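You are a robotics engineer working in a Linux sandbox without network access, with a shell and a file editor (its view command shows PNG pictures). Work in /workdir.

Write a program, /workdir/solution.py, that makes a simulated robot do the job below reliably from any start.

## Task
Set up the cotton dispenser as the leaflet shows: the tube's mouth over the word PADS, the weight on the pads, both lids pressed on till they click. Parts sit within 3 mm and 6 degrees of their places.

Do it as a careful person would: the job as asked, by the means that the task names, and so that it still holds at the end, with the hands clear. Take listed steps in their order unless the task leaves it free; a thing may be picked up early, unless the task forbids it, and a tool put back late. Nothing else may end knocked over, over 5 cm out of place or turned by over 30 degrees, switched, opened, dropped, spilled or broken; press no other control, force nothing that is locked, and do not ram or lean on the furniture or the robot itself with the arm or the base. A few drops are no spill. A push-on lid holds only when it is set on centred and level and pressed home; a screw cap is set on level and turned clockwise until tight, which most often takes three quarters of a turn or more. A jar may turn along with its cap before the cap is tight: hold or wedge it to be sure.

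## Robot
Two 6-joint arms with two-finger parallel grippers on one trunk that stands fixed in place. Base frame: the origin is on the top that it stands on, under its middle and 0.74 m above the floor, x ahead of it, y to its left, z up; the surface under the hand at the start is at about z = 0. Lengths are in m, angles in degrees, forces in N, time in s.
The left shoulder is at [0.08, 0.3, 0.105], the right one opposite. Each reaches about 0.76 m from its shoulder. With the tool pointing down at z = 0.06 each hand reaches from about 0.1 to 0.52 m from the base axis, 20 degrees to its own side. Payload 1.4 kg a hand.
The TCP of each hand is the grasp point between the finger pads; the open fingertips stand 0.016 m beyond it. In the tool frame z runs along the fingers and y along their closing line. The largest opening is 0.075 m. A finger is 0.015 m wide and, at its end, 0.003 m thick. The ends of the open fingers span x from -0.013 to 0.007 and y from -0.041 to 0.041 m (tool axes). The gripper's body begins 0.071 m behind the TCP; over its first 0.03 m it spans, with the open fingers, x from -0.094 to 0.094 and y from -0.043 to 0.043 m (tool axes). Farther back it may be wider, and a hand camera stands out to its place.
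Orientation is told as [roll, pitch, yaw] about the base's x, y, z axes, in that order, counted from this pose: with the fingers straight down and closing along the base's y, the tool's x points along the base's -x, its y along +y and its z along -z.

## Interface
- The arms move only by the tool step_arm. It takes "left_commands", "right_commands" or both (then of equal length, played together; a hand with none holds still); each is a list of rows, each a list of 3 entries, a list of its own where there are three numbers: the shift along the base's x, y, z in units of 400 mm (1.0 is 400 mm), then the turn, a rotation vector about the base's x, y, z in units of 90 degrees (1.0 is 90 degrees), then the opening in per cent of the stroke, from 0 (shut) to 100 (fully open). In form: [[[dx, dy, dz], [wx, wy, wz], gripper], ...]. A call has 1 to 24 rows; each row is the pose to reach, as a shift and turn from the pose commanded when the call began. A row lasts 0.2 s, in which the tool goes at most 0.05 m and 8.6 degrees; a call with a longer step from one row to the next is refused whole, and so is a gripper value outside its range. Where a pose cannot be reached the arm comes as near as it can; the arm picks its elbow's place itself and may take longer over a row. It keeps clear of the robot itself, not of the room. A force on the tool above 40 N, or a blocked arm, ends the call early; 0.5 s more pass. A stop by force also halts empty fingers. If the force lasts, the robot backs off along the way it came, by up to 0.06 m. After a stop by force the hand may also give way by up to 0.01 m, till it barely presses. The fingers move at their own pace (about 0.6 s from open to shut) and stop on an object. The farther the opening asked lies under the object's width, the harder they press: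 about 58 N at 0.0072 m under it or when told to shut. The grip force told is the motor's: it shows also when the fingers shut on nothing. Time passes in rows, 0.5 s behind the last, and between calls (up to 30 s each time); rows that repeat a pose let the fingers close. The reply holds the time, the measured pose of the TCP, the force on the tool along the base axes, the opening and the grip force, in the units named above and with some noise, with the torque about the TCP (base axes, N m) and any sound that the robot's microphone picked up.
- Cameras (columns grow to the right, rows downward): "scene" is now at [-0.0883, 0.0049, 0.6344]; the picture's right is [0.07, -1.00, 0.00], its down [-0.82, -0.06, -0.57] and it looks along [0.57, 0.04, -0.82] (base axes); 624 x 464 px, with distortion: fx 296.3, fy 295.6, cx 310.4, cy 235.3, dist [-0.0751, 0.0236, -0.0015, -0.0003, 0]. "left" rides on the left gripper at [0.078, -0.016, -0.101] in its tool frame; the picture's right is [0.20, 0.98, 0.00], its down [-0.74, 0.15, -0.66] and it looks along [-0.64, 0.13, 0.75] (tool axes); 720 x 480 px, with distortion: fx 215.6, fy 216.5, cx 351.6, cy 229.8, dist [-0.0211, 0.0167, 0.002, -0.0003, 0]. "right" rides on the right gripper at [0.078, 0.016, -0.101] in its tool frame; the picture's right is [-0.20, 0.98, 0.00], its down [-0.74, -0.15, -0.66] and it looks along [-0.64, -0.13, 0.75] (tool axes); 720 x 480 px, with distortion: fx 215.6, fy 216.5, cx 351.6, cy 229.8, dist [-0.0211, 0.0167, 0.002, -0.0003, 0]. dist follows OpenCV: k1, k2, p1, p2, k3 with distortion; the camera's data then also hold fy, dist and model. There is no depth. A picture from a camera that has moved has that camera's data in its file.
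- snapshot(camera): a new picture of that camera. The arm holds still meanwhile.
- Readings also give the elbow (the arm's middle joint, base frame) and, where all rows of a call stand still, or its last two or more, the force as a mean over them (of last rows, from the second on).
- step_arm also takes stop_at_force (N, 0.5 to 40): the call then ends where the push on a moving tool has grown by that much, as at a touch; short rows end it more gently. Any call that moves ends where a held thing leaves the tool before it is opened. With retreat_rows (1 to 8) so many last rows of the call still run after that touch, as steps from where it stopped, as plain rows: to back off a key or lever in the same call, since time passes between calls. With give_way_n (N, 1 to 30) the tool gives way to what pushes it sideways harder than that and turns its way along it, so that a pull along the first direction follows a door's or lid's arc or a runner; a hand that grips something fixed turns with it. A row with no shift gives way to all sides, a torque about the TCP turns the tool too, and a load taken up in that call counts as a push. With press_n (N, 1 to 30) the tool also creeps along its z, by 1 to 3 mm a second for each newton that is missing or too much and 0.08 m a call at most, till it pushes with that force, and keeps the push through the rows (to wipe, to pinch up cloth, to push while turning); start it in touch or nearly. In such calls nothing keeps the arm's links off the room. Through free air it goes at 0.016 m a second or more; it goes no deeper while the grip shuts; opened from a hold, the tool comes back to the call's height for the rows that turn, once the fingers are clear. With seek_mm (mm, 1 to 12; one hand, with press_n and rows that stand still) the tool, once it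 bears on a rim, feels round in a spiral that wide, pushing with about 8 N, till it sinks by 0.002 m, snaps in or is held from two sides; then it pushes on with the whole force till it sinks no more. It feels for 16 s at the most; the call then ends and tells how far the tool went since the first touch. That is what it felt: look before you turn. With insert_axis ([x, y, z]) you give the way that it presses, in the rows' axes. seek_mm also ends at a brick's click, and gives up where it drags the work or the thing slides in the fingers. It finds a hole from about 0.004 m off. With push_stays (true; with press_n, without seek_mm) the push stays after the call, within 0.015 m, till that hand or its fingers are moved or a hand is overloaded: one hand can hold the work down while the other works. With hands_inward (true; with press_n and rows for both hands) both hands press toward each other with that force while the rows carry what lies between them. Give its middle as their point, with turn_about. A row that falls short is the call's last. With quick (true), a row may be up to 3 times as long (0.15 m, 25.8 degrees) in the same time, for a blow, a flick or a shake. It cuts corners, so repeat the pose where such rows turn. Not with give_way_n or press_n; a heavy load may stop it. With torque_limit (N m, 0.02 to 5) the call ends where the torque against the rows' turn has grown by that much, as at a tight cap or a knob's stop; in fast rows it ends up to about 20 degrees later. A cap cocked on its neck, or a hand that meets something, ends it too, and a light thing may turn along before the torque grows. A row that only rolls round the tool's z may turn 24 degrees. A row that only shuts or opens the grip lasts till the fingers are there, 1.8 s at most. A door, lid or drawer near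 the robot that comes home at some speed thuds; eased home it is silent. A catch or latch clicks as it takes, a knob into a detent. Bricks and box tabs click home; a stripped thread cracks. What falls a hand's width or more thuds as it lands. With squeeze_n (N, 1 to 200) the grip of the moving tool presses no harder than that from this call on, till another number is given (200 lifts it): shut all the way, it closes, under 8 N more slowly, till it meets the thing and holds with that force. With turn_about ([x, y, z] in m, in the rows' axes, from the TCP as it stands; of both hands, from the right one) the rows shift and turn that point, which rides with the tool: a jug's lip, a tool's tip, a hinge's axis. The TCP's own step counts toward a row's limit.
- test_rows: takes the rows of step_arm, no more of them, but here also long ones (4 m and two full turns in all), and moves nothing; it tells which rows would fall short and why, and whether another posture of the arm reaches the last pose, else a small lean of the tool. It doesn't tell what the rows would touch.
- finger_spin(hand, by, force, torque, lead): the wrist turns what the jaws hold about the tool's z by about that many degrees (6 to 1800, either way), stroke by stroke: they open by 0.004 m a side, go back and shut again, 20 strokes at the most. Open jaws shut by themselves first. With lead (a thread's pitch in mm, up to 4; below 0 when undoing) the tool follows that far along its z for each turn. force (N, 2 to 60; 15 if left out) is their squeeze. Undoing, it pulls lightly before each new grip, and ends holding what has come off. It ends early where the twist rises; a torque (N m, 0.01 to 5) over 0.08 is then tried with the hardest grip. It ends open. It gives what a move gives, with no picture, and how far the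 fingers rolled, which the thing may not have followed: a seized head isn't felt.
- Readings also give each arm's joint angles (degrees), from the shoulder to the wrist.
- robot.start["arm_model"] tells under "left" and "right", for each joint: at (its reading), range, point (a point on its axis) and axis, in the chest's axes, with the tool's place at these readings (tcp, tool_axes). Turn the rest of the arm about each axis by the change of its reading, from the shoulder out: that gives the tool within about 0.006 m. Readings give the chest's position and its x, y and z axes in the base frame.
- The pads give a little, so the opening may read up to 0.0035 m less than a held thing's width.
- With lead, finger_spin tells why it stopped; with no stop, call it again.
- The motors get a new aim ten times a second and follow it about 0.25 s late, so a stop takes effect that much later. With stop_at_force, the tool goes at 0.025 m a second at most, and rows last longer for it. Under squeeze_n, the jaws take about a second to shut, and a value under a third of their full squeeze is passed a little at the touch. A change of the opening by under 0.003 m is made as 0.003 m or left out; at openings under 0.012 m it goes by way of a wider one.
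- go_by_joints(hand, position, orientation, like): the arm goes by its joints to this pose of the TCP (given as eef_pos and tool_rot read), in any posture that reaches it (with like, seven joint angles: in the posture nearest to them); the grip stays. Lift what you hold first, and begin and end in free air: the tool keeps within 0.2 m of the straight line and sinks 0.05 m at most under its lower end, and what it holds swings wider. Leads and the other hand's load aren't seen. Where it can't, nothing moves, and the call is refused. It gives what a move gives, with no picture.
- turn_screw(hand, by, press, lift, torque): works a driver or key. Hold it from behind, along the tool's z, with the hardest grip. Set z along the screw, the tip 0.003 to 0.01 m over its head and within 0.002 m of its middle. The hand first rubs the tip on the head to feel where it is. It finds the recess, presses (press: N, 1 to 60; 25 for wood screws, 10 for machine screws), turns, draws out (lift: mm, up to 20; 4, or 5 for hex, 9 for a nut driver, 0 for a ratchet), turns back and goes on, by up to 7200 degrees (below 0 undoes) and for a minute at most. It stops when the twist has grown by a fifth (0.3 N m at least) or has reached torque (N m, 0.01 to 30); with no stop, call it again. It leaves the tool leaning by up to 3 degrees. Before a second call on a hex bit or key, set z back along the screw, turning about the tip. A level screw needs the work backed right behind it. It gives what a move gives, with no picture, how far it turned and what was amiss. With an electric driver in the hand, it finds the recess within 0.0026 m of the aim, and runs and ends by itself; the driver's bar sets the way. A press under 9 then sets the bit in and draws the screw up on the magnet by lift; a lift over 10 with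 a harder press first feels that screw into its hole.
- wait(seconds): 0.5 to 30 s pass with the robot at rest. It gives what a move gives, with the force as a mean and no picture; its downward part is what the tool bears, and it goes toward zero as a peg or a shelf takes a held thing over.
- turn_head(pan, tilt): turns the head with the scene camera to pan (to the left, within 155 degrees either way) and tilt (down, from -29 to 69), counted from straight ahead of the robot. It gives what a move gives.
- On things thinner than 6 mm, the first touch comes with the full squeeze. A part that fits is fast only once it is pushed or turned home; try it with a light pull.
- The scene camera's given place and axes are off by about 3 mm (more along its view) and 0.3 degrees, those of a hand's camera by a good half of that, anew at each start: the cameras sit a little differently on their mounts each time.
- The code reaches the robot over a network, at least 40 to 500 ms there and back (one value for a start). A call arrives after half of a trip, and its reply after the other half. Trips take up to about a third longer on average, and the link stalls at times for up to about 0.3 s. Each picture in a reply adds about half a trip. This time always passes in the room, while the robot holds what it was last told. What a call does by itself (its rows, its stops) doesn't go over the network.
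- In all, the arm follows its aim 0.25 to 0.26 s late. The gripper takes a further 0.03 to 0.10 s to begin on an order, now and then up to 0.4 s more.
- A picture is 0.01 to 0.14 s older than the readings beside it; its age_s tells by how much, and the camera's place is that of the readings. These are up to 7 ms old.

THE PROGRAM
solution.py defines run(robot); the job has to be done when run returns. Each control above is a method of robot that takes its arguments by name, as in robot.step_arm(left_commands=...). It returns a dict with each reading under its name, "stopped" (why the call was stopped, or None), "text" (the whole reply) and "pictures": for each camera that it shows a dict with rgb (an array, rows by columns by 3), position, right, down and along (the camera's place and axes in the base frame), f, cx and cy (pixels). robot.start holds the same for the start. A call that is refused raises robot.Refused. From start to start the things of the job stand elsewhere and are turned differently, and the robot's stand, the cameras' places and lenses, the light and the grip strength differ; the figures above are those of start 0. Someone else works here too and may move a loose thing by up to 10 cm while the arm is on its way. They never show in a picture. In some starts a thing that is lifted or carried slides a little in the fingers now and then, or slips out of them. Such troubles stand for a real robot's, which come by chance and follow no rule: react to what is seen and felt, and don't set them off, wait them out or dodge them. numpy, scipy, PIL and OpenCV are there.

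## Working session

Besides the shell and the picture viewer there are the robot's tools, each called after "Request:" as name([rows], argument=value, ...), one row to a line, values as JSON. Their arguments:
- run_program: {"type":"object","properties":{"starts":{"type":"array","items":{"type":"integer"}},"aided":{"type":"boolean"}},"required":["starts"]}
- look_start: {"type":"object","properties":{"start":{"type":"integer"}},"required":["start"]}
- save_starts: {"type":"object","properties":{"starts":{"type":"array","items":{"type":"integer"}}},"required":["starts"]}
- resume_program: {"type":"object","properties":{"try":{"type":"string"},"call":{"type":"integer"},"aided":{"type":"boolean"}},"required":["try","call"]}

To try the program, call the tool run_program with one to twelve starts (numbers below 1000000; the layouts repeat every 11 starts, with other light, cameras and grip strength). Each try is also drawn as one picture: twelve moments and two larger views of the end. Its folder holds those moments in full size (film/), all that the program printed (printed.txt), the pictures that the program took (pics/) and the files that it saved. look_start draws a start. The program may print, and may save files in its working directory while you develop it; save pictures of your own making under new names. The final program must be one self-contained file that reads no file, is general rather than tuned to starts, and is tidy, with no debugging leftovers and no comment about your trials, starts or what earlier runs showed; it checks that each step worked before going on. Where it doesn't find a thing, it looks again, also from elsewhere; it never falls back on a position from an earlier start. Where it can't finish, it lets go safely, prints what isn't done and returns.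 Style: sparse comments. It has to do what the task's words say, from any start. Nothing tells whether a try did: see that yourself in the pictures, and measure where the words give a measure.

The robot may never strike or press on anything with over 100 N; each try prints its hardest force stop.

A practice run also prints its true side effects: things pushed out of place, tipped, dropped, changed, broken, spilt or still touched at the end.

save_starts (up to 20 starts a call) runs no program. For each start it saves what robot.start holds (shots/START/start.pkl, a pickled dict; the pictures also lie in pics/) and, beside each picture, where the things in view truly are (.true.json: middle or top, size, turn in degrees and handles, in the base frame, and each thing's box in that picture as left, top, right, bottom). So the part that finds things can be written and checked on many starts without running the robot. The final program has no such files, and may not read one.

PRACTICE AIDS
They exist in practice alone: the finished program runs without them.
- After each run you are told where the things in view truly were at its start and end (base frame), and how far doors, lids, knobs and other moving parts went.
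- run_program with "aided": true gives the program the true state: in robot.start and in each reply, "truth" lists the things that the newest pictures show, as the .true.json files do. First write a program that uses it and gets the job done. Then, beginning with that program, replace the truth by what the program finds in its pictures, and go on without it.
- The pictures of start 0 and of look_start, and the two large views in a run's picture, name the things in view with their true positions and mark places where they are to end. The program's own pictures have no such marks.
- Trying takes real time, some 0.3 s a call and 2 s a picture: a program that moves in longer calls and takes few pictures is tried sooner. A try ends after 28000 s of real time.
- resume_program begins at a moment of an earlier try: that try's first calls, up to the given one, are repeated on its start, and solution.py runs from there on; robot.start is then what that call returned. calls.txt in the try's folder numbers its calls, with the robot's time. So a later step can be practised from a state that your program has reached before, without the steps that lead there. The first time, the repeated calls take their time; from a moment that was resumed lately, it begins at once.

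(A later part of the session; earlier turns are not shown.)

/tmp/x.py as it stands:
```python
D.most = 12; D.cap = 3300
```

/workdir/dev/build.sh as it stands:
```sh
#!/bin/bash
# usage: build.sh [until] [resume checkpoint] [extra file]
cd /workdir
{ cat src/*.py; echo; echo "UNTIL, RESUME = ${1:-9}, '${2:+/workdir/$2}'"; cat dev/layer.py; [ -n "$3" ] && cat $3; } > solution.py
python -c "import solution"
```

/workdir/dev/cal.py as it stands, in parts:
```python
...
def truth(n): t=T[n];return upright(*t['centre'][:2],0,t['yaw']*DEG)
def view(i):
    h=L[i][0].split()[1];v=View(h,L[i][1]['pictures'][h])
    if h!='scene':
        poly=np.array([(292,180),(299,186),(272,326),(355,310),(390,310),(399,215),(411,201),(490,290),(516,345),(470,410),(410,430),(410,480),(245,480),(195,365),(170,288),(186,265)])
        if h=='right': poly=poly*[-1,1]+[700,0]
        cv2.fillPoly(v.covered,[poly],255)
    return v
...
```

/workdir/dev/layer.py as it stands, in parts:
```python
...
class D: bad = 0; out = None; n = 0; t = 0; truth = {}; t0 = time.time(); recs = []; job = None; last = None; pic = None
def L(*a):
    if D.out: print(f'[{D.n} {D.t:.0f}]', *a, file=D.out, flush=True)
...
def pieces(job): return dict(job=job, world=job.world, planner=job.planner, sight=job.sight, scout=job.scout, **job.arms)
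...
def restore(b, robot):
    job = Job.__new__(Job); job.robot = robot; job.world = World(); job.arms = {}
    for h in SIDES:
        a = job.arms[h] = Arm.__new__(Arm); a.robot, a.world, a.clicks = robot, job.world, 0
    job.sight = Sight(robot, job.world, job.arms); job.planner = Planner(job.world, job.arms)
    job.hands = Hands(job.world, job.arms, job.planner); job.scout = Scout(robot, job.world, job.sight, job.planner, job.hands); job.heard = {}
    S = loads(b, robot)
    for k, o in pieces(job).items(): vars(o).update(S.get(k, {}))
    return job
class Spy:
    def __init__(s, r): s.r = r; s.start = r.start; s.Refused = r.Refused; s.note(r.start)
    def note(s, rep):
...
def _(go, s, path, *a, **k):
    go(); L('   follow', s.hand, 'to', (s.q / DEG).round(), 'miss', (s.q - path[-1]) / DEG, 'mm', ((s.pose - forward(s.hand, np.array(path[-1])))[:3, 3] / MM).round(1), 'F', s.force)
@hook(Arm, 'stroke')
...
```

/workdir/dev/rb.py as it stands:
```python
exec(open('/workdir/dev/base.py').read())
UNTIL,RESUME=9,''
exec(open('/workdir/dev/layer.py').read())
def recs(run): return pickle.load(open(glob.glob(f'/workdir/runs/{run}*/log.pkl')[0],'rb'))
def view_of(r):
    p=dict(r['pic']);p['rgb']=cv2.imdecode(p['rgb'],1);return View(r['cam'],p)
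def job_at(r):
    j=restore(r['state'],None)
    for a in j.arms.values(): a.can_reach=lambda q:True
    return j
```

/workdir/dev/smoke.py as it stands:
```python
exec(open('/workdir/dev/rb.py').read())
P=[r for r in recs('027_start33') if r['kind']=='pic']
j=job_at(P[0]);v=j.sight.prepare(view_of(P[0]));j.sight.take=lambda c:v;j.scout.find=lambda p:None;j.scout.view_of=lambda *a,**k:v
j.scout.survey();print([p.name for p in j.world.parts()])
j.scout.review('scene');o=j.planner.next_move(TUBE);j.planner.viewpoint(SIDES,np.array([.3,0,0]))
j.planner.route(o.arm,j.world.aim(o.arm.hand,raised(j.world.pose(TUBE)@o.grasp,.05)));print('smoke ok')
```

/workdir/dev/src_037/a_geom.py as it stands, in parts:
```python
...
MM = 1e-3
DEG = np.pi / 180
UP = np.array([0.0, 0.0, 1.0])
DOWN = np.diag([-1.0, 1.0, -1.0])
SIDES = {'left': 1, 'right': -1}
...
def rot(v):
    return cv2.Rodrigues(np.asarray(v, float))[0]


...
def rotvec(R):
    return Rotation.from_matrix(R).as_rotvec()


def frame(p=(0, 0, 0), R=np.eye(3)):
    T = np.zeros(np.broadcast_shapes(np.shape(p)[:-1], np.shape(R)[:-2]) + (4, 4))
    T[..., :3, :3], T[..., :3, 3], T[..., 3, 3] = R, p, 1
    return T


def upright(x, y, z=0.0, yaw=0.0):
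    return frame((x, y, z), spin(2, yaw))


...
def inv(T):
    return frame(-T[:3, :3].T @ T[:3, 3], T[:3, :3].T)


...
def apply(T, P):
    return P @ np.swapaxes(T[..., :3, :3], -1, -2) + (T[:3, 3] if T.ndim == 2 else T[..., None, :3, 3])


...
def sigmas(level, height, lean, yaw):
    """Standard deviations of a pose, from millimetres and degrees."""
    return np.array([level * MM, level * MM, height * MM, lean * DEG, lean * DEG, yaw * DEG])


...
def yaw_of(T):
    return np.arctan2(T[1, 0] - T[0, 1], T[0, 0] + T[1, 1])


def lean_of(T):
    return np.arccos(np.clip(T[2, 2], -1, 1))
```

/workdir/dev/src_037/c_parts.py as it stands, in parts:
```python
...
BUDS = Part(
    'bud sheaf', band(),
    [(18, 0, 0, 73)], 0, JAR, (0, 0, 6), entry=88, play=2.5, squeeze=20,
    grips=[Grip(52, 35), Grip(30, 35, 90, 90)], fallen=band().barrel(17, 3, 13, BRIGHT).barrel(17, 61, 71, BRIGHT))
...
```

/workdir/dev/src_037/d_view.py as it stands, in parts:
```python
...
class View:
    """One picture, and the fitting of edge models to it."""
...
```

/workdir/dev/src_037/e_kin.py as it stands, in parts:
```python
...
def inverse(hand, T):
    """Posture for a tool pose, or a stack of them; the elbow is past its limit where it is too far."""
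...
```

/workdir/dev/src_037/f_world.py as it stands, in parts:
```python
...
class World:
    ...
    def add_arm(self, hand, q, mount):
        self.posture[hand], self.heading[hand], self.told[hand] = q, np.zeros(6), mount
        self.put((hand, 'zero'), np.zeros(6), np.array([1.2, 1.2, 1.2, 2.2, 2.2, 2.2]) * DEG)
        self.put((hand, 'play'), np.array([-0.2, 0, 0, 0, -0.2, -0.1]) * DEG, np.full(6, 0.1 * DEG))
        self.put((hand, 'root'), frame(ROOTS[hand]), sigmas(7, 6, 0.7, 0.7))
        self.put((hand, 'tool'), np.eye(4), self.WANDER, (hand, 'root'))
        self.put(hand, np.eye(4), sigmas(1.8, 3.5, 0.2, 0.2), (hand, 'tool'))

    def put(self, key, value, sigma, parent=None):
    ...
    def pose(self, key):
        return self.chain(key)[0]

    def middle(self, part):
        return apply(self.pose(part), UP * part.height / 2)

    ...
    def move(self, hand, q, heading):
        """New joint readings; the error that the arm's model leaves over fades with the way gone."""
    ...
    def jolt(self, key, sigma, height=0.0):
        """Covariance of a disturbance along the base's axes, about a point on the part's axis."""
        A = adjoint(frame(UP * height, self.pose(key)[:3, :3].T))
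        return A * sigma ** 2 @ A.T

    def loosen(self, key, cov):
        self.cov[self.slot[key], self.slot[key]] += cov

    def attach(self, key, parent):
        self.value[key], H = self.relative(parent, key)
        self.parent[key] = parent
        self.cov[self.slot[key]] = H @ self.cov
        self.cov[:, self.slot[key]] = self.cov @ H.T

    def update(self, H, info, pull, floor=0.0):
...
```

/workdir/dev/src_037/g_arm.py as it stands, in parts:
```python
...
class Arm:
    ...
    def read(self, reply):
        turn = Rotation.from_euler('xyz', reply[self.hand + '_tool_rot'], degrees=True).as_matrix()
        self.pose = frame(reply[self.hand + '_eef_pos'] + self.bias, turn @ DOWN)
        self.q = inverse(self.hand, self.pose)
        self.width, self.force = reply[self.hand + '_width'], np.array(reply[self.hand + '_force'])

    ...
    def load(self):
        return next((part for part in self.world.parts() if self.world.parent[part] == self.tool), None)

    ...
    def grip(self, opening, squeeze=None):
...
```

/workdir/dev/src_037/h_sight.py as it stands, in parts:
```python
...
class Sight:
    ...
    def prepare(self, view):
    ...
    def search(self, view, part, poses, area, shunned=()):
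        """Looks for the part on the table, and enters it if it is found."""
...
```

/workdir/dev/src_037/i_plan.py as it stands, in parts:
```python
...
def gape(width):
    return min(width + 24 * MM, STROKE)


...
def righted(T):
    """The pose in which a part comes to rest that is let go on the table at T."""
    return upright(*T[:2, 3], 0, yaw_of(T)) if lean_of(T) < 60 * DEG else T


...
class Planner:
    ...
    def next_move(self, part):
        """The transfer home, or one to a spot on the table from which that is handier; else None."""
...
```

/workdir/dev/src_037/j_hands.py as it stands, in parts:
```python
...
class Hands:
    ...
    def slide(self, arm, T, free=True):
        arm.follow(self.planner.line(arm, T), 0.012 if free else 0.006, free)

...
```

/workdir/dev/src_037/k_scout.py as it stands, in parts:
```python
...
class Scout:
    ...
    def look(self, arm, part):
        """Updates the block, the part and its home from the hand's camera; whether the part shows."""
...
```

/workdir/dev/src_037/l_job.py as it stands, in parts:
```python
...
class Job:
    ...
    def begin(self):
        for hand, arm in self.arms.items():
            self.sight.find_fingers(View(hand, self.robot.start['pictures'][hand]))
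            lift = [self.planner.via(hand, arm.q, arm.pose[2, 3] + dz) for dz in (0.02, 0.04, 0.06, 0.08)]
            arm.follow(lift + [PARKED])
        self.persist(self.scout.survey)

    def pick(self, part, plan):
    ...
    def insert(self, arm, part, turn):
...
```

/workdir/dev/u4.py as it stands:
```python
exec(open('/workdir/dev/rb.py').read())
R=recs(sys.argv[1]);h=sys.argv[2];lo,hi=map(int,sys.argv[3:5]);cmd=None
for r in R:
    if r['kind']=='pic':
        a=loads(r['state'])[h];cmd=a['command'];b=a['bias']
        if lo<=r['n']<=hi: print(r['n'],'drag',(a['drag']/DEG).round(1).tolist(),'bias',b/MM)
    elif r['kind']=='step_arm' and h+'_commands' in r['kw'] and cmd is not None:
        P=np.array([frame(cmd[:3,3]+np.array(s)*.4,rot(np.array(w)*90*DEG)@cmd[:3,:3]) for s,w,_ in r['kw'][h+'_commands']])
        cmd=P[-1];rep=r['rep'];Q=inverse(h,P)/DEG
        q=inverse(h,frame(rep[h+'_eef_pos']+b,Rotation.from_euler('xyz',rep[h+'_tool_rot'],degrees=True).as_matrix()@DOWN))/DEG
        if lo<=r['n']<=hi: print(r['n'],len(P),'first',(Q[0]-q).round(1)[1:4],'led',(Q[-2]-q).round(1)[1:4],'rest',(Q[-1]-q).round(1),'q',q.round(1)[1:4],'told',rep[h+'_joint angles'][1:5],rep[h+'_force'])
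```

```bash
cd /workdir; cat > dev/u5.py <<'E'
exec(open('/workdir/dev/rb.py').read())
for d in sorted(glob.glob('/workdir/runs/0%s*'%sys.argv[1])):
    if not glob.glob(d+'/log.pkl'): continue
    R=pickle.load(open(d+'/log.pkl','rb'))
    for h in SIDES:
        rep=None;A=[];y=[];E=[];C=[]
        for r in R:
            if r['kind']=='pic' and r['cam']==h and rep:
                p=r['pic'];Rc=Rotation.from_matrix(np.c_[p['right'],p['down'],p['along']]).as_matrix()
                A.append(np.c_[Rc,np.eye(3)]);y.append(np.array(rep[h+'_eef_pos'])-p['position']);C.append(Rc);E.append(Rotation.from_euler('xyz',rep[h+'_tool_rot'],degrees=True).as_matrix()@DOWN)
            elif r['kind']=='step_arm': rep=r['rep']
        if len(A)<15: continue
        A=np.array(A);y=np.array(y)/MM;w=np.ones(len(A))
        for _ in range(10):
            x=np.linalg.lstsq((A*w[:,None,None]).reshape(-1,6),(y*w[:,None]).ravel(),rcond=None)[0];e=y-A@x;n=np.linalg.norm(e,axis=1);w=1/np.maximum(n,.2)
        rv=np.array([rotvec((C[0].T@E[0]).T@c.T@e_) for c,e_ in zip(C,E)])/DEG
        print(d[14:],h[0],len(A),'m',x[:3].round(1),'b',x[3:].round(1),'res',np.percentile(n,[25,50,75,90,100]).round(2),'rot',(1.48*np.median(abs(rv-np.median(rv,0)),0)).round(2))
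E
python dev/u5.py '3[58]'; python - <<'E'
import pickle
s=pickle.load(open('/workdir/shots/0/start.pkl','rb'));print(s.keys());print({k:v for k,v in s['pictures']['left'].items() if k!='rgb'});print(s['arm_model']['left'],s['left_eef_pos'])
E
```

```text
035_start73 l 57 m [  0.   -6.6 128.3] b [0.7 0.6 0. ] res [0.19 0.26 0.32 0.41 0.82] rot [0.03 0.04 0.04]
035_start73 r 25 m [ -0.   -6.8 128.4] b [-0.7 -0.4 -1.1] res [0.16 0.21 0.27 0.4  0.53] rot [0.04 0.05 0.03]
035_start84 l 48 m [ -0.1  -6.3 128.2] b [ 0.7 -0.7 -0.2] res [0.16 0.23 0.33 0.43 0.57] rot [0.04 0.04 0.03]
035_start86 l 46 m [  0.1  -6.5 128.2] b [-0.6  0.2 -0.1] res [0.17 0.23 0.3  0.37 0.49] rot [0.04 0.03 0.04]
035_start86 r 37 m [  0.2  -6.6 128.2] b [ 0.7 -0.2 -1. ] res [0.17 0.22 0.3  0.4  0.52] rot [0.04 0.04 0.04]
035_start89 l 40 m [ -0.1  -6.5 128.2] b [-0.6 -0.2 -0.2] res [0.13 0.2  0.34 0.45 0.52] rot [0.04 0.05 0.05]
035_start89 r 23 m [  0.1  -7.  128.4] b [ 0.6  0.2 -0.5] res [0.16 0.23 0.34 0.51 0.65] rot [0.05 0.06 0.04]
035_start90 l 42 m [ -0.1  -6.  128. ] b [ 0.8  0.3 -0.5] res [0.17 0.25 0.32 0.38 0.46] rot [0.07 0.04 0.04]
035_start90 r 30 m [ -0.   -6.8 128.3] b [-0.5 -0.1 -0.8] res [0.16 0.26 0.36 0.44 0.55] rot [0.07 0.08 0.04]
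035_start91 l 38 m [  0.   -6.4 128.2] b [ 0.5 -0.6 -0.3] res [0.13 0.21 0.28 0.32 0.43] rot [0.04 0.04 0.04]
035_start91 r 31 m [  0.   -6.8 128.4] b [-0.3  0.4 -0.9] res [0.15 0.23 0.39 0.47 0.59] rot [0.03 0.04 0.03]
035_start92 l 37 m [ -0.1  -6.6 128.3] b [-0.4 -0.6  0.1] res [0.16 0.21 0.34 0.42 0.49] rot [0.04 0.04 0.03]
035_start92 r 50 m [ -0.2  -6.2 128.4] b [ 0.3  0.4 -1.3] res [0.16 0.25 0.37 0.47 0.9 ] rot [0.05 0.05 0.06]
035_start93 l 40 m [ -0.2  -6.5 128.3] b [-0.4 -0.5 -0.2] res [0.18 0.23 0.35 0.4  0.46] rot [0.05 0.03 0.03]
035_start93 r 25 m [ -0.2  -6.1 128.1] b [ 0.3  0.5 -1.5] res [0.15 0.29 0.35 0.46 0.6 ] rot [0.04 0.05 0.02]
035_start94 l 39 m [  0.2  -6.5 128.3] b [-0.1  0.6 -0. ] res [0.16 0.27 0.35 0.41 0.63] rot [0.05 0.04 0.03]
035_start94 r 27 m [  0.2  -7.2 128.4] b [ 0.  -0.5 -0.4] res [0.18 0.21 0.3  0.46 5.57] rot [0.05 0.03 0.05]
035_start95 l 57 m [  0.   -6.5 128.2] b [ 0.3 -0.5 -0.1] res [0.17 0.23 0.33 0.41 0.53] rot [0.04 0.04 0.03]
035_start95 r 28 m [  0.1  -6.7 128.4] b [-0.1  0.3 -0.7] res [0.13 0.25 0.35 0.4  0.86] rot [0.04 0.03 0.03]
035_start96 l 38 m [  0.   -6.7 128.5] b [-0.7  0.   0.2] res [0.16 0.23 0.31 0.38 0.48] rot [0.05 0.03 0.02]
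035_start96 r 37 m [ -0.1  -6.5 128.3] b [ 0.5 -0.3 -1.2] res [0.15 0.23 0.31 0.37 0.46] rot [0.04 0.05 0.03]
035_start97 l 43 m [ -0.1  -5.8 128.3] b [-0.5  0.5 -0.2] res [0.15 0.19 0.29 0.39 0.52] rot [0.04 0.04 0.03]
035_start97 r 23 m [ -0.1  -6.4 128.2] b [ 0.3 -0.2 -1. ] res [0.17 0.3  0.36 0.41 0.52] rot [0.04 0.03 0.03]
038_start111 l 41 m [  0.   -6.  128.1] b [-0.3 -0.5 -0.5] res [0.16 0.22 0.28 0.39 0.55] rot [0.05 0.04 0.04]
038_start111 r 30 m [  0.2  -6.8 128.3] b [ 0.4  0.5 -0.7] res [0.19 0.23 0.31 0.41 0.64] rot [0.04 0.04 0.03]
038_start113 l 39 m [ -0.1  -6.4 128.2] b [-0.8  0.5 -0.2] res [0.15 0.21 0.29 0.37 0.44] rot [0.05 0.04 0.05]
038_start113 r 29 m [ -0.1  -6.3 128.3] b [ 0.5 -0.5 -1.6] res [0.19 0.28 0.32 0.47 2.47] rot [0.05 0.04 0.02]
dict_keys(['stopped', 'text', 'time_s', 'left_eef_pos', 'left_tool_rot', 'left_force', 'left_wrist_torque', 'left_width', 'left_grip_force', 'left_joint angles', 'left_elbow', 'right_eef_pos', 'right_tool_rot', 'right_force', 'right_wrist_torque', 'right_width', 'right_grip_force', 'right_joint angles', 'right_elbow', 'chest position', 'chest axes', 'head pan, tilt', 'pictures', 'arm_model'])
{'position': array([0.3224, 0.2768, 0.2296]), 'right': array([-0.2109,  0.9773, -0.0204]), 'down': array([0.7377, 0.1728, 0.6525]), 'along': array([ 0.6413,  0.1225, -0.7574]), 'f': 215.6, 'cx': 351.6, 'cy': 229.8, 'fy': 216.5, 'dist': array([-0.0211,  0.0167,  0.002 , -0.0003,  0.    ]), 'model': 'radial', 'age_s': 0.098}
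{'at': [0.69, 25.22, 0.0, 73.01, 81.83, 88.86, 1.16], 'range': [[-148.0, 173.0], [-88.0, 118.0], [0.0, 0.0], [2.0, 175.0], [-88.0, 88.0], [2.0, 178.0], [-118.0, 118.0]], 'point': [[0.06, 0.3, -0.0409], [0.08, 0.2997, 0.0], [0.08, 0.2997, 0.0], [0.1925, 0.2984, 0.2389], [0.4435, 0.2954, 0.2632], [0.4829, 0.2949, 0.1892], [0.4434, 0.2947, 0.1539]], 'axis': [[0.0, 0.0, -1.0], [0.012, 0.9999, 0.0], [0.0, 0.0, 0.0], [0.012, 0.9999, 0.0], [0.012, 0.9999, 0.0], [0.9999, -0.012, -0.0008], [0.0011, 0.0199, 0.9998]], 'slides': [False, False, False, False, False, False, False], 'tcp': [0.3993, 0.2917, 0.023], 'tool_axes': [[-1.0, -0.0082, 0.0012], [-0.0082, 0.9998, -0.0199], [-0.0011, -0.0199, -0.9998]]} [0.3993, 0.2918, 0.128]
```

```bash
cd /workdir; python - <<'E'
import sys; sys.path.insert(0,'dev'); from ed import sub
sub('g_', """        self.heading, self.drag, self.bias = np.zeros(6), np.zeros((2, 6)), np.zeros(3)
        self.read(robot.start)
        self.command, self.opening, self.hold, self.clicks = self.pose, self.width, None, 0
        world.add_arm(hand, self.q, inv(self.pose) @ View(hand, robot.start['pictures'][hand]).told)

    def read(self, reply):
        turn = Rotation.from_euler('xyz', reply[self.hand + '_tool_rot'], degrees=True).as_matrix()
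        self.pose = frame(reply[self.hand + '_eef_pos'] + self.bias, turn @ DOWN)
        self.q = inverse(self.hand, self.pose)
        self.width, self.force = reply[self.hand + '_width'], np.array(reply[self.hand + '_force'])

    def sync(self, pose):
        \"\"\"Takes over the pose that comes with a picture; the plain readings are a little off it.\"\"\"
        self.bias += 0.7 * (pose - self.pose)[:3, 3]
        self.pose, self.q = pose, inverse(self.hand, pose)
        self.world.move(self.hand, self.q, self.heading)
""", """        self.heading, self.drag, self.command = np.zeros(6), np.zeros((2, 6)), self.pose_in(robot.start)
        mount = inv(self.command) @ View(hand, robot.start['pictures'][hand]).told
        world.add_arm(hand, inverse(hand, self.command), mount)
        self.read(robot.start)
        self.opening, self.hold, self.clicks = self.width, None, 0

    def pose_in(self, reply):
        turn = Rotation.from_euler('xyz', reply[self.hand + '_tool_rot'], degrees=True).as_matrix()
        return frame(reply[self.hand + '_eef_pos'], turn @ DOWN)

    def read(self, reply):
        self.pose, self.width = self.pose_in(reply), reply[self.hand + '_width']
        self.q = inverse(self.hand, self.pose)
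        self.world.move(self.hand, self.q, self.heading)
""", """        self.read(reply)
        self.world.move(self.hand, self.q, self.heading)
        self.clicks""", """        self.read(reply)
        self.clicks""", """                self.command = T
                return self.world.move(self.hand, self.q, self.heading)
""", """                self.command = T
                return
""")
sub('h_', """        return self.prepare(View(camera, self.robot.snapshot(camera=camera)['pictures'][camera]))
""", """        reply = self.robot.snapshot(camera=camera)
        for arm in self.arms.values():
            arm.read(reply)
        return self.prepare(View(camera, reply['pictures'][camera]))
""", """        else:
            self.arms[view.name].sync(view.told @ inv(world.told[view.name]))
""", "")
E
grep -n "force\|sync\|bias" src/*.py | grep -v "^src/i_"; sed -i "s/'F', s.force)/'F', np.array(D.last[s.hand + '_force']))/" dev/layer.py; grep -n "force" dev/layer.py dev/x2.py | cut -c1-120; python dev/smoke.py; dev/build.sh 9 "" /tmp/x.py
```

```text
dev/layer.py:61:                    if a.load() and abs(rep[h + '_width'] - a.width) > .25 * MM and a.opening == 0: L('!
dev/layer.py:99:    go(); L('   follow', s.hand, 'to', (s.q / DEG).round(), 'miss', (s.q - path[-1]) / DEG, 'mm', ((s.po
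dev/layer.py:105:    q = s.q; go(); L('   bow %.2f push %.0f' % (angle / DEG, push), 'moved', (s.q - q) / DEG, 'F', np.a
dev/layer.py:108:    go(); L('   grip', a, 'width %.1f' % (s.width / MM), D.last and D.last[s.hand + '_grip_force'])
['leaflet', 'leaflet', 'block', 'toner', 'bud sheaf', 'round lid', 'square lid', 'pad stack', 'tube', 'weight']
smoke ok
```

Request:
run_program(starts=[113,121], aided=true)

```text
start 113: the program ran to its end; ended at 10 s after 3 calls; force stops 0; side effects: none; picture: runs/039_start113/film.png
truly, at the start (base frame, m): dispenser block middle [0.342, 0.216, 0.014], turned -88.0 degrees; pad tube middle [0.39, 0.401, 0.059], turned -28.0 degrees; cotton pad stack middle [0.475, 0.393, 0.033], turned -104.0 degrees; steel weight middle [0.186, 0.322, 0.012], turned -54.0 degrees; square bud jar middle [0.358, -0.143, 0.044], turned -87.0 degrees; cotton bud sheaf middle [0.236, -0.147, 0.037], turned -112.0 degrees; toner bottle middle [0.483, -0.199, 0.053], turned -84.0 degrees; square bamboo lid middle [0.25, 0.011, 0.014], turned -84.0 degrees; wipe drawer middle [0.445, -0.272, 0.015], turned -89.0 degrees; wipe drawer middle [0.29, -0.27, 0.015], turned -92.0 degrees; wipe drawer middle [0.285, -0.36, 0.015], turned -88.0 degrees; green unit frame middle [0.388, -0.455, 0.059], turned -90.0 degrees; dispenser leaflet middle [0.548, 0.113, 0.133], turned -85.0 degrees; drawer unit leaflet middle [0.599, -0.545, 0.133], turned -90.0 degrees
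truly, at the end (base frame, m): dispenser block middle [0.342, 0.216, 0.014], turned -88.0 degrees; pad tube middle [0.39, 0.401, 0.059], turned -28.0 degrees; cotton pad stack middle [0.475, 0.393, 0.033], turned -104.0 degrees; steel weight middle [0.186, 0.322, 0.012], turned -54.0 degrees; square bud jar middle [0.358, -0.143, 0.044], turned -87.0 degrees; cotton bud sheaf middle [0.236, -0.147, 0.037], turned -112.0 degrees; toner bottle middle [0.483, -0.199, 0.053], turned -84.0 degrees; round bamboo lid middle [0.198, 0.43, 0.014], turned -92.0 degrees; square bamboo lid middle [0.25, 0.011, 0.014], turned -84.0 degrees
                                 ~~~~~^^^^^^^^^^^^^^^^^^^^^^^^^
KeyError: 'left_tool_rot'

start 121: the program ran to its end; ended at 10 s after 3 calls; force stops 0; side effects: none; picture: runs/039_start121/film.png
truly, at the start (base frame, m): dispenser block middle [0.355, 0.114, 0.014], turned -121.0 degrees; pad tube middle [0.324, 0.285, 0.059], turned -24.0 degrees; cotton pad stack middle [0.234, 0.347, 0.033], turned -112.0 degrees; steel weight middle [0.168, 0.183, 0.012], turned -74.0 degrees; square bud jar middle [0.499, -0.148, 0.044], turned -88.0 degrees; cotton bud sheaf middle [0.426, -0.297, 0.037], turned -82.0 degrees; toner bottle middle [0.511, -0.257, 0.053], turned -64.0 degrees; round bamboo lid middle [0.158, 0.347, 0.014], turned -84.0 degrees; square bamboo lid middle [0.207, -0.197, 0.014], turned -89.0 degrees; wipe drawer middle [0.445, -0.372, 0.015], turned -89.0 degrees; wipe drawer middle [0.29, -0.37, 0.015], turned -92.0 degrees; wipe drawer middle [0.285, -0.46, 0.015], turned -88.0 degrees; dispenser leaflet middle [0.595, 0.116, 0.133], turned -93.0 degrees; green unit frame middle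 [0.388, -0.555, 0.059], turned -90.0 degrees; drawer unit leaflet middle [0.599, -0.645, 0.133], turned -90.0 degrees
truly, at the end (base frame, m): dispenser block middle [0.355, 0.114, 0.014], turned -121.0 degrees; pad tube middle [0.324, 0.285, 0.059], turned -24.0 degrees; cotton pad stack middle [0.234, 0.347, 0.033], turned -112.0 degrees; steel weight middle [0.168, 0.183, 0.012], turned -74.0 degrees; square bud jar middle [0.499, -0.148, 0.044], turned -88.0 degrees; cotton bud sheaf middle [0.426, -0.297, 0.037], turned -82.0 degrees; toner bottle middle [0.511, -0.257, 0.053], turned -64.0 degrees; round bamboo lid middle [0.158, 0.347, 0.014], turned -84.0 degrees; square bamboo lid middle [0.207, -0.197, 0.014], turned -89.0 degrees
                                 ~~~~~^^^^^^^^^^^^^^^^^^^^^^^^^
KeyError: 'left_tool_rot'
```

```bash
cd /workdir; cp dev/src_037/g_arm.py dev/src_037/h_sight.py src/; python - <<'E'
import sys; sys.path.insert(0,'dev'); from ed import sub
sub('g_', """        self.heading, self.drag, self.bias = np.zeros(6), np.zeros((2, 6)), np.zeros(3)
        self.read(robot.start)
""", """        self.heading, self.drag = np.zeros(6), np.zeros((2, 6))
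        self.read(robot.start)
        self.first, self.bias, self.evidence = self.pose, np.zeros(3), 0.04 * np.eye(3)
""", "reply[self.hand + '_eef_pos'] + self.bias, turn @ DOWN)\n        self.q = inverse(self.hand, self.pose)\n        self.width, self.force = reply[self.hand + '_width'], np.array(reply[self.hand + '_force'])",
"reply[self.hand + '_eef_pos'], turn @ DOWN)\n        self.q, self.width = inverse(self.hand, self.pose), reply[self.hand + '_width']",
"""        \"\"\"Takes over the pose that comes with a picture; the plain readings are a little off it.\"\"\"
        self.bias += 0.7 * (pose - self.pose)[:3, 3]
        self.pose, self.q = pose, inverse(self.hand, pose)
""", """        \"\"\"Takes over the pose that comes with a picture, with the steady bias that the plain readings have.\"\"\"
        A = np.eye(3) - (pose @ inv(self.first))[:3, :3]
        gap = np.clip((self.pose - pose)[:3, 3] - A @ self.bias, -1.5 * MM, 1.5 * MM)
        self.evidence += A.T @ A
        self.bias += np.linalg.solve(self.evidence, A.T @ gap)
        self.pose = frame(A @ self.bias) @ pose
        self.q = inverse(self.hand, self.pose)
""")
E
python - <<'E'
s=open('/workdir/dev/layer.py').read()
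s=s.replace("""    for k, o in pieces(job).items(): vars(o).update(S.get(k, {}))
""","""    for k, o in pieces(job).items(): vars(o).update(S.get(k, {}))
    for a in job.arms.values():
        if not hasattr(a, 'first'): a.first, a.bias, a.evidence = frame(R=DOWN), np.zeros(3), 1e6 * np.eye(3)
""")
open('/workdir/dev/layer.py','w').write(s)
E
python dev/smoke.py; dev/build.sh 9 "" /tmp/x.py
```

```text
['leaflet', 'leaflet', 'block', 'toner', 'bud sheaf', 'round lid', 'square lid', 'pad stack', 'tube', 'weight']
smoke ok
```

Request:
run_program(starts=[113,121], aided=true)

```text
start 113: the program ran to its end; ended at 598 s after 329 calls; force stops 0; side effects: none; picture: runs/040_start113/film.png
truly, at the start (base frame, m): dispenser block middle [0.342, 0.216, 0.014], turned -88.0 degrees; pad tube middle [0.39, 0.401, 0.059], turned -28.0 degrees; cotton pad stack middle [0.475, 0.393, 0.033], turned -104.0 degrees; steel weight middle [0.186, 0.322, 0.012], turned -54.0 degrees; square bud jar middle [0.358, -0.143, 0.044], turned -87.0 degrees; cotton bud sheaf middle [0.236, -0.147, 0.037], turned -112.0 degrees; toner bottle middle [0.483, -0.199, 0.053], turned -84.0 degrees; square bamboo lid middle [0.25, 0.011, 0.014], turned -84.0 degrees; wipe drawer middle [0.445, -0.272, 0.015], turned -89.0 degrees; wipe drawer middle [0.29, -0.27, 0.015], turned -92.0 degrees; wipe drawer middle [0.285, -0.36, 0.015], turned -88.0 degrees; green unit frame middle [0.388, -0.455, 0.059], turned -90.0 degrees; dispenser leaflet middle [0.548, 0.113, 0.133], turned -85.0 degrees; drawer unit leaflet middle [0.599, -0.545, 0.133], turned -90.0 degrees
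truly, at the end (base frame, m): dispenser block middle [0.342, 0.216, 0.014], turned -88.0 degrees; pad tube middle [0.34, 0.278, 0.073], turned -88.0 degrees; cotton pad stack middle [0.341, 0.276, 0.065], turned -66.0 degrees; steel weight middle [0.341, 0.278, 0.109], turned -105.0 degrees; square bud jar middle [0.343, 0.21, 0.058], turned -87.0 degrees; cotton bud sheaf middle [0.34, 0.208, 0.056], turned -65.0 degrees; toner bottle middle [0.345, 0.15, 0.067], turned -89.0 degrees; round bamboo lid middle [0.34, 0.278, 0.139], turned -159.0 degrees; square bamboo lid middle [0.343, 0.21, 0.109], turned 3.0 degrees

start 121: the program ran to its end; ended at 615 s after 325 calls; force stops 0; side effects: none; picture: runs/040_start121/film.png
truly, at the start (base frame, m): dispenser block middle [0.355, 0.114, 0.014], turned -121.0 degrees; pad tube middle [0.324, 0.285, 0.059], turned -24.0 degrees; cotton pad stack middle [0.234, 0.347, 0.033], turned -112.0 degrees; steel weight middle [0.168, 0.183, 0.012], turned -74.0 degrees; square bud jar middle [0.499, -0.148, 0.044], turned -88.0 degrees; cotton bud sheaf middle [0.426, -0.297, 0.037], turned -82.0 degrees; toner bottle middle [0.511, -0.257, 0.053], turned -64.0 degrees; round bamboo lid middle [0.158, 0.347, 0.014], turned -84.0 degrees; square bamboo lid middle [0.207, -0.197, 0.014], turned -89.0 degrees; wipe drawer middle [0.445, -0.372, 0.015], turned -89.0 degrees; wipe drawer middle [0.29, -0.37, 0.015], turned -92.0 degrees; wipe drawer middle [0.285, -0.46, 0.015], turned -88.0 degrees; dispenser leaflet middle [0.595, 0.116, 0.133], turned -93.0 degrees; green unit frame middle [0.388, -0.555, 0.059], turned -90.0 degrees; drawer unit leaflet middle [0.599, -0.645, 0.133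], turned -90.0 degrees
truly, at the end (base frame, m): dispenser block middle [0.355, 0.114, 0.014], turned -121.0 degrees; pad tube middle [0.386, 0.167, 0.073], turned -121.0 degrees; cotton pad stack middle [0.386, 0.166, 0.065], turned -167.0 degrees; steel weight middle [0.385, 0.167, 0.109], turned -75.0 degrees; square bud jar middle [0.351, 0.109, 0.058], turned -31.0 degrees; cotton bud sheaf middle [0.351, 0.108, 0.056], turned -30.0 degrees; toner bottle middle [0.321, 0.057, 0.067], turned -122.0 degrees; round bamboo lid middle [0.386, 0.167, 0.139], turned -176.0 degrees; square bamboo lid middle [0.351, 0.109, 0.109], turned -30.0 degrees
```

```bash
cd /workdir; awk '/== pick bud/{f=1} f{print} /true in block/{f=0}' runs/040_start113/out.txt | grep -v "obs .* block" | cut -c1-190; python dev/u1.py buds 40; for r in 038_start113 040_start113 040_start121; do grep -c stroke runs/$r/out.txt; done;  python dev/u4.py 040_start113 right 155 260 | grep drag | cut -c1-150 | awk 'NR%3==0'
```

```text
[193 359] == pick bud sheaf real 477s
[194 366]    grip (0.059000000000000004,) width 58.6 0.0
[196 370]    follow right to [ 59. -40.  51. -50. -27. -29.] miss [ 0.48 -0.66  0.34  0.34  0.49  0.6 ] mm [-3.5 -0.2 -1. ] F [-1.2 -0.8 -0.6]
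[197 370]     obs right bud sheaf True q0.70 s9 n52 q0.70 s6 n52 d [-1.3  1.1  3.  -0.3  0.3 -0.2] err [ 0.8  0.1 -0.4] 0.0
[198 373]    follow right to [ 59. -37.  57. -59. -28. -30.] miss [-0.13 -0.21  0.05 -0.59 -0.01  0.44] mm [1.5 1.  1.6] F [ 0.  -1.7 -1.9]
[199 373]     obs right bud sheaf True q0.73 s2 n52 q0.74 s0 n52 d [-0.7  0.7  0.3 -0.   0.  -0.1] err [ 0.7  0.1 -0.4] 0.0
[199 373]    grip (0.059000000000000004,) width 58.6 0.0
[200 376]    stroke [ 1  0  1  0 -1 -1] by [ 0.31  0.    0.48  0.    0.26 -0.44] miss [-0.31  0.02 -0.39  0.24  0.31  0.23]
[200 376]   trim [-2.27  0.43 -7.41  1.36 -0.54  0.07] -> [-0.52  0.11 -5.85  0.9  -0.94 -0.1 ]
[201 377]    bow 1.79 push 0 moved [ 0.14  1.67  0.07 -0.1   0.07  0.06] F [ 0.7  0.7 -2.2]
[201 377]   lower rest [ 0.06  0.32 -0.2  -0.88  0.95  0.29]
[203 381]    grip (0, 20) width 34.5 17.1
[204 384]    follow right to [ 59. -36.  47. -48. -28. -30.] miss [0.21 0.66 0.02 0.18 0.24 0.26] mm [-1.3  0.4 -3. ] F [ 0.4  0.1 -1.8]
[204 384] == insert bud sheaf real 500s
[207 390]    follow right to [ 62.  46. -56. -36.   1.   5.] miss [-0.02 -0.4   1.6  -0.8   0.04  0.18] mm [-0.  -0.5 -4.5] F [-2.  -5.5 -4. ]
[208 390]     obs right jar True q0.40 s1 n83 d [-0.1  0.3 -0.1  0.   0.  -0.1] err [-0.2  0.9 -0.5] 0.2
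[208 390]     obs right bud sheaf True q0.75 s1 n49 q0.75 s0 n49 d [-0.3  0.   0.3 -0.4 -0.  -0. ] err [ 0.7  1.3 -0.5] -0.0
[209 393]    follow right to [ 62.  44. -50. -40.   2.   5.] miss [ 0.19  0.44 -0.03  0.14  0.12  0.23] mm [-1.7  1.2 -4.5] F [-1.5 -3.9 -2.8]
[210 395]    stroke [0 0 0 0 1 0] by [ 0.    0.    0.    0.   -0.51  0.  ] miss [ 0.15  0.08 -0.58  0.24 -0.21 -0.06]
[211 397]    stroke [-1  0  1  0  1  1] by [-0.24  0.    0.31  0.    0.28 -0.28] miss [ 0.56 -0.04  0.16 -0.08 -0.09 -0.05]
[212 399]    stroke [-1  0  0  0  0  0] by [-0.53  0.    0.    0.    0.    0.  ] miss [ 0.34 -0.04  0.07 -0.03 -0.01 -0.01]
[213 401]    stroke [-1  0  0  0  0  0] by [-0.34  0.    0.    0.    0.    0.  ] miss [ 0.13  0.03 -0.56  0.12  0.01  0.04]
[214 402]    stroke [0 0 1 0 1 1] by [ 0.    0.    0.33  0.   -0.42 -0.23] miss [-0.04  0.12 -1.66  0.32  0.45  0.1 ]
[215 404]    stroke [0 0 1 0 1 0] by [ 0.    0.    1.23  0.   -0.34  0.  ] miss [ 0.03 -0.25  1.43  0.26 -0.22  0.  ]
[216 406]    stroke [ 0  0  0 -1  0  1] by [ 0.    0.    0.   -1.26  0.   -0.47] miss [ 0.16  0.27 -0.65  0.96 -0.12 -0.05]
[217 408]    stroke [-1  0  0 -1  1  0] by [-0.2   0.    0.   -0.52  0.19  0.  ] miss [ 0.06 -0.09  0.32 -1.21 -0.11  0.05]
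[217 408]   trim [ 1.66 -1.17 -1.45  0.51 -0.2  -0.43] -> [-2.07 -4.23 -1.2  -0.12  0.28  0.9 ]
[218 408]     obs right jar True q0.42 s2 n83 d [ 0.1 -0.1 -0.1  0.1  0.2  0.1] err [-0.2  0.9 -0.5] 0.2
[218 408]     obs right bud sheaf True q0.76 s0 n49 q0.77 s0 n49 d [-0.1 -0.1  0.1 -0.1  0.  -0. ] err [ 0.7  1.2 -0.8] -0.0
[219 410]    follow right to [ 61.  43. -50. -40.   2.   5.] miss [-0.06  0.41 -0.47  0.65  0.17 -0.01] mm [-0.3 -0.7 -2.5] F [1.7 3.  1.2]
[220 412]    stroke [0 0 0 1 0 0] by [ 0.    0.    0.   -0.42  0.    0.  ] miss [ 0.   -0.16  0.39  0.39 -0.02  0.02]
[221 414]    stroke [0 0 0 1 0 0] by [ 0.    0.    0.   -0.66  0.    0.  ] miss [-0.03  0.05 -0.11  0.02  0.05  0.02]
[221 414]   trim [ 0.9   1.69 -2.83  0.78 -0.58 -0.04] -> [-0.32 -0.19 -3.79  0.42 -0.38 -0.07]
[222 414]     obs right jar True q0.44 s1 n83 d [ 0.1 -0.  -0.1  0.   0.1 -0.1] err [-0.1  0.9 -0.5] 0.1
[222 414]     obs right bud sheaf True q0.79 s0 n49 q0.80 s0 n49 d [ 0.  0. -0.  0. -0.  0.] err [ 1.1  1.3 -0.7] -0.0
[222 414]   trim [ 0.21 -1.2  -4.28  0.25 -0.37 -0.18] -> [ 0.21 -1.2  -4.28  0.25 -0.37 -0.18]
[223 416]    bow 0.99 push 0 moved [ 0.04  2.81 -1.03  0.23 -0.11  0.03] F [-2.7 -4.9 -5.3]
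[223 416]   lower rest [  1.17   2.63 -12.58  -1.66   1.04   0.12]
[223 416]   lower rest [ 1.21  2.67 -2.08 -1.66  1.04  0.12]
[224 421]    follow right to [ 61.  40. -30. -56.   1.   5.] miss [ 0.04  0.64 -0.09  0.27 -0.19  0.05] mm [ 0.1 -0.4 -6.3] F [2.5 5.8 1.2]
[224 421]   lower rest [ 0.22 -1.38 -6.19 -0.7   0.27 -0.03]
[225 421]     obs right jar False q0.18 s0 n73 d [0. 0. 0. 0. 0. 0.] err [-0.2  0.9 -0.6] 0.1
[225 421]     obs right bud sheaf True q0.51 s0 n48 q0.54 s0 n49 d [ 0.   0.1 -0.   0.  -0.   0. ] err [ 0.6  1.9 -1.2] 0.0
[226 423]    stroke [ 0  0  0  0 -1  0] by [0.   0.   0.   0.   0.19 0.  ] miss [ 0.08 -0.04  0.13 -0.   -0.1   0.05]
[227 425]    stroke [ 0  0  0 -1 -1  0] by [ 0.    0.    0.   -0.16 -0.09  0.  ] miss [-0.01  0.05 -0.13  0.22 -0.01  0.  ]
[227 425]   trim [-0.57  0.51 -0.    0.65 -0.25  0.06] -> [ 0.14  0.48  0.32  0.71 -0.25 -0.05]
[228 425]     obs right jar False q0.18 s1 n73 d [0. 0. 0. 0. 0. 0.] err [-0.2  0.9 -0.6] 0.1
[228 425]     obs right bud sheaf True q0.57 s0 n48 q0.57 s0 n49 d [-0.  0. -0. -0.  0.  0.] err [ 0.1  2.5 -1.3] -0.0
[228 425]   trim [ 0.02 -0.04  0.    0.64 -0.36 -0.08] -> [ 0.02 -0.04  0.    0.64 -0.36 -0.08]
[229 427]    grip (0.043000000000000003,) width 43.5 0.1
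[230 429]    follow right to [ 61.  43. -46. -45.   1.   5.] miss [-0.18  1.11 -1.74  0.52  0.07  0.05] mm [ 3.1  2.1 -0.6] F [1.3 0.9 0.7]
[231 429]     obs right jar True q0.40 s1 n92 d [ 0.   0.1 -0.2 -0.   0.1  0.2] err [-0.2  1.  -0.6] -0.8
[231 429]     obs right bud sheaf True q0.49 s3 n52 d [-2.  -1.  -1.   0.4 -0.2 -0. ] err [ 0.7  1.7 -1.1] 0.0
[231 429] == true in block [ 6.9 -3.2 42. ] yaw -0.0 est in home [-2.04 -0.92  5.01  0.26 -0.34 44.43]
040_start113 right [43.3 -2.3  2.2 -3.2  1.7 -1.8  1.3  1.   0. ] 1
040_start121 right [33.3 -0.8 -0.6 -0.8 -0.6 -0.1  0.   0.9  0.3] 1
[38.26 -1.53  0.79 -1.97  0.56 -0.96  0.67  0.97  0.16] [4.99 0.75 1.41 1.19 1.18 0.82 0.64 0.06 0.11]
67
73
55
172 drag [[0.5, -0.0, -0.2, -0.3, 0.0, 0.3], [-0.2, 0.1, -0.5, 0.2, -0.0, 0.3]] bias [ 1.04 -1.04 -0.43]
186 drag [[0.5, -0.3, -0.7, -0.1, 0.3, 0.2], [-0.3, 0.0, -0.2, 0.2, -0.0, 0.1]] bias [ 1.05 -0.77 -0.72]
193 drag [[0.5, -0.3, -0.3, -0.1, 0.3, 0.2], [-0.3, 0.1, -0.2, 0.2, -0.0, 0.1]] bias [ 1.05 -0.78 -0.62]
208 drag [[0.5, 0.0, -0.8, 0.0, -0.0, -0.4], [-0.1, 0.4, -0.3, 0.5, -0.0, 0.1]] bias [ 0.84 -0.54 -1.17]
225 drag [[0.0, -0.2, -0.8, -0.0, -0.0, -0.4], [-0.1, 0.4, -0.3, 0.0, -0.0, 0.1]] bias [ 0.86 -0.53 -1.24]
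232 drag [[0.0, -0.2, -0.3, -0.1, 0.0, -0.4], [-0.1, -0.1, -0.3, -0.2, -0.0, 0.1]] bias [ 0.82 -0.52 -1.31]
249 drag [[-0.4, -0.2, -0.3, -0.1, 0.0, -0.3], [-0.1, -0.1, -0.5, -0.2, -0.0, 0.1]] bias [ 0.82 -0.52 -1.31]
```

```bash
cd /workdir; cat > dev/x4.py <<'E'
D.most = 30; D.cap = 1500
def work(s):
    s.begin(); w, hands = s.world, s.hands
    plan = s.planner.next_move(BUDS); arm = plan.arm; spot = righted(w.pose(BUDS)); rng = np.random.default_rng()
    base = w.pose(BUDS) @ plan.grasp
    for k in range(99):
        h = (33, 22)[k % 2] * MM; lean = (0, 0.7, 1.5)[k // 2 % 3] * DEG; a = rng.uniform(0, 7)
        try:
            T = w.pose(BUDS)
            g = inv(T) @ frame((T - spot)[:3, 3]) @ base
            arm.hold = plan.grip
            if k == 0: s.pick(BUDS, plan)
            else:
                arm.grip(gape(arm.hold.width)); hands.slide(arm, T @ g); arm.grip(0, 20); w.attach(BUDS, arm.tool); w.loosen(BUDS, w.jolt(BUDS, sigmas(1, .3, .7, 2), arm.hold.tip))
            goal = frame(spot[:3, 3] + UP * h, rot(lean * np.array([np.cos(a), np.sin(a), 0]))) @ upright(0, 0, 0, yaw_of(w.pose(BUDS)))
            hands.slide(arm, goal @ inv(w.value[BUDS]))
            s.scout.look(arm, BUDS)
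            A = w.pose(BUDS); t0 = dict(D.truth[BUDS])
            arm.grip(43 * MM)
            w.attach(BUDS, None); w.put(BUDS, righted(A), sigmas(3, .3, .1, 1))
            seen = s.scout.look(arm, BUDS); t1 = D.truth[BUDS]
            L('XX h %.0f want %.1f lean %.2f true %s' % (A[2, 3] / MM, lean / DEG, lean_of(A) / DEG, t0['tilt']), 'axis', A[:2, 2] / DEG, 'est', ((w.middle(BUDS) - apply(A, UP * .0365))[:2] / MM).round(1), 'moved', ((np.array(t1['centre']) - t0['centre']) / MM).round(), t1['tilt'], seen)
        except Trouble as t:
            L('XX trouble', t); raise
Job.work = work
E
dev/build.sh 9 "" dev/x4.py; cat > /tmp/c.py <<'E'
import glob,re,numpy as np
rows=[]
for f in sorted(glob.glob('/workdir/runs/0[34][0-9]_*/out.txt')):
    for m in re.finditer(r'== insert (.*?) real(.*?)(true in block|TROUBLE)',open(f).read(),re.S):
        q=re.findall(r'follow \w+ to \[(.*?)\]',m.group(2))
        if len(q)<2: continue
        e=float(q[1].split()[2]);b=re.search(r'bow (\S+) push 0 moved \[(.*?)\].*\n(?:.*!!.*\n)?.*lower rest \[(.*?)\]',m.group(2))
        if b: rows.append((e,m.group(2).count('stroke'),m.group(2).count('bow'),np.hypot(*np.array(b.group(3).split(),float)[:2]),float(b.group(2).split()[1])-float(b.group(1))))
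R=np.array(rows)
for a,b in zip((-70,-50,-45,-40,-35,-30,-20,0),(-50,-45,-40,-35,-30,-20,0,90)):
    i=(R[:,0]>=a)&(R[:,0]<b)
    if i.any(): print(a,b,i.sum(),R[i,1:].mean(0).round(2),R[i,1:].max(0).round(1))
E
python /tmp/c.py
```

```text
-70 -50 6 [11.33  2.67  1.71  0.19] [25.   6.   4.   0.6]
-50 -45 7 [7.14 2.14 1.29 0.23] [12.   5.   3.5  1.8]
-45 -40 16 [10.25  1.62  1.04  0.32] [28.   3.   2.8  1.5]
-40 -35 48 [12.65  2.73  1.27  0.13] [40.  12.  10.   0.8]
-35 -30 71 [10.2   1.77  0.96  0.12] [37.  12.   3.4  1.3]
-30 -20 60 [10.27  1.37  0.77  0.06] [36.   5.   2.   1.1]
-20 0 151 [4.77 1.76 0.84 0.04] [19.   5.   2.4  0.7]
0 90 211 [ 5.46  1.86  0.92 -0.14] [27.   5.   2.6  0.6]
```

Request:
run_program(starts=[122,126], aided=true)

```text
start 122: the program ran to its end; ended at 1175 s after 756 calls; force stops 0; side effects: cd buds is still touched; picture: runs/041_start122/film.png
truly, at the start (base frame, m): dispenser block middle [0.371, 0.115, 0.014], turned -105.0 degrees; pad tube middle [0.374, 0.288, 0.059], turned -59.0 degrees; cotton pad stack middle [0.482, 0.385, 0.033], turned -92.0 degrees; steel weight middle [0.252, 0.285, 0.012], turned -95.0 degrees; square bud jar middle [0.465, -0.215, 0.044], turned -93.0 degrees; cotton bud sheaf middle [0.341, -0.254, 0.037], turned -84.0 degrees; toner bottle middle [0.519, -0.291, 0.053], turned -71.0 degrees; round bamboo lid middle [0.244, 0.366, 0.014], turned -123.0 degrees; square bamboo lid middle [0.211, -0.216, 0.014], turned -116.0 degrees; wipe drawer middle [0.445, -0.372, 0.015], turned -89.0 degrees; wipe drawer middle [0.29, -0.37, 0.015], turned -92.0 degrees; wipe drawer middle [0.285, -0.46, 0.015], turned -88.0 degrees; green unit frame middle [0.388, -0.555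, 0.059], turned -90.0 degrees; dispenser leaflet middle [0.58, 0.046, 0.133], turned -93.0 degrees; drawer unit leaflet middle [0.599, -0.645, 0.133], turned -90.0 degrees
truly, at the end (base frame, m): dispenser block middle [0.371, 0.115, 0.014], turned -105.0 degrees; pad tube middle [0.374, 0.288, 0.059], turned -59.0 degrees; cotton pad stack middle [0.482, 0.385, 0.033], turned -92.0 degrees; steel weight middle [0.252, 0.285, 0.012], turned -95.0 degrees; square bud jar middle [0.465, -0.215, 0.044], turned -93.0 degrees; cotton bud sheaf middle [0.34, -0.254, 0.037], turned -91.0 degrees; toner bottle middle [0.519, -0.291, 0.053], turned -71.0 degrees; round bamboo lid middle [0.244, 0.366, 0.014], turned -123.0 degrees; square bamboo lid middle [0.211, -0.216, 0.014], turned -116.0 degrees; wipe drawer middle [0.29, -0.37, 0.015], turned -92.0 degrees; wipe drawer middle [0.445, -0.372, 0.015], turned -89.0 degrees; wipe drawer middle [0.285, -0.46, 0.015], turned -88.0 degrees; green unit frame middle [0.388, -0.555, 0.059], turned -90.0 degrees; dispenser leaflet middle [0.58, 0.046, 0.133], turned -93.0 degrees

start 126: the program ran to its end; ended at 1137 s after 812 calls; force stops 0; side effects: none; picture: runs/041_start126/film.png
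truly, at the start (base frame, m): dispenser block middle [0.335, 0.129, 0.014], turned -97.0 degrees; pad tube middle [0.359, 0.29, 0.059], turned -52.0 degrees; cotton pad stack middle [0.271, 0.336, 0.033], turned -90.0 degrees; steel weight middle [0.164, 0.279, 0.012], turned -51.0 degrees; square bud jar middle [0.344, -0.148, 0.044], turned -88.0 degrees; cotton bud sheaf middle [0.357, -0.246, 0.037], turned -96.0 degrees; toner bottle middle [0.442, -0.249, 0.053], turned -63.0 degrees; square bamboo lid middle [0.142, -0.063, 0.014], turned -90.0 degrees; wipe drawer middle [0.395, -0.372, 0.015], turned -89.0 degrees; wipe drawer middle [0.24, -0.37, 0.015], turned -92.0 degrees; wipe drawer middle [0.235, -0.46, 0.015], turned -88.0 degrees; green unit frame middle [0.338, -0.555, 0.059], turned -90.0 degrees; dispenser leaflet middle [0.529, 0.033, 0.133], turned -93.0 degrees; drawer unit leaflet middle [0.549, -0.645, 0.133], turned -90.0 degrees
truly, at the end (base frame, m): dispenser block middle [0.335, 0.129, 0.014], turned -97.0 degrees; pad tube middle [0.359, 0.29, 0.059], turned -52.0 degrees; cotton pad stack middle [0.271, 0.336, 0.033], turned -90.0 degrees; steel weight middle [0.164, 0.279, 0.012], turned -51.0 degrees; square bud jar middle [0.344, -0.148, 0.044], turned -88.0 degrees; cotton bud sheaf middle [0.357, -0.246, 0.037], turned -93.0 degrees; toner bottle middle [0.442, -0.249, 0.053], turned -63.0 degrees; round bamboo lid middle [0.192, 0.398, 0.014], turned -87.0 degrees; square bamboo lid middle [0.142, -0.063, 0.014], turned -90.0 degrees; wipe drawer middle [0.395, -0.372, 0.015], turned -89.0 degrees; wipe drawer middle [0.24, -0.37, 0.015], turned -92.0 degrees; wipe drawer middle [0.235, -0.46, 0.015], turned -88.0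 degrees; green unit frame middle [0.338, -0.555, 0.059], turned -90.0 degrees; dispenser leaflet middle [0.529, 0.033, 0.133], turned -93.0 degrees; drawer unit leaflet middle [0.549, -0.645, 0.133], turned -90.0 degrees
```

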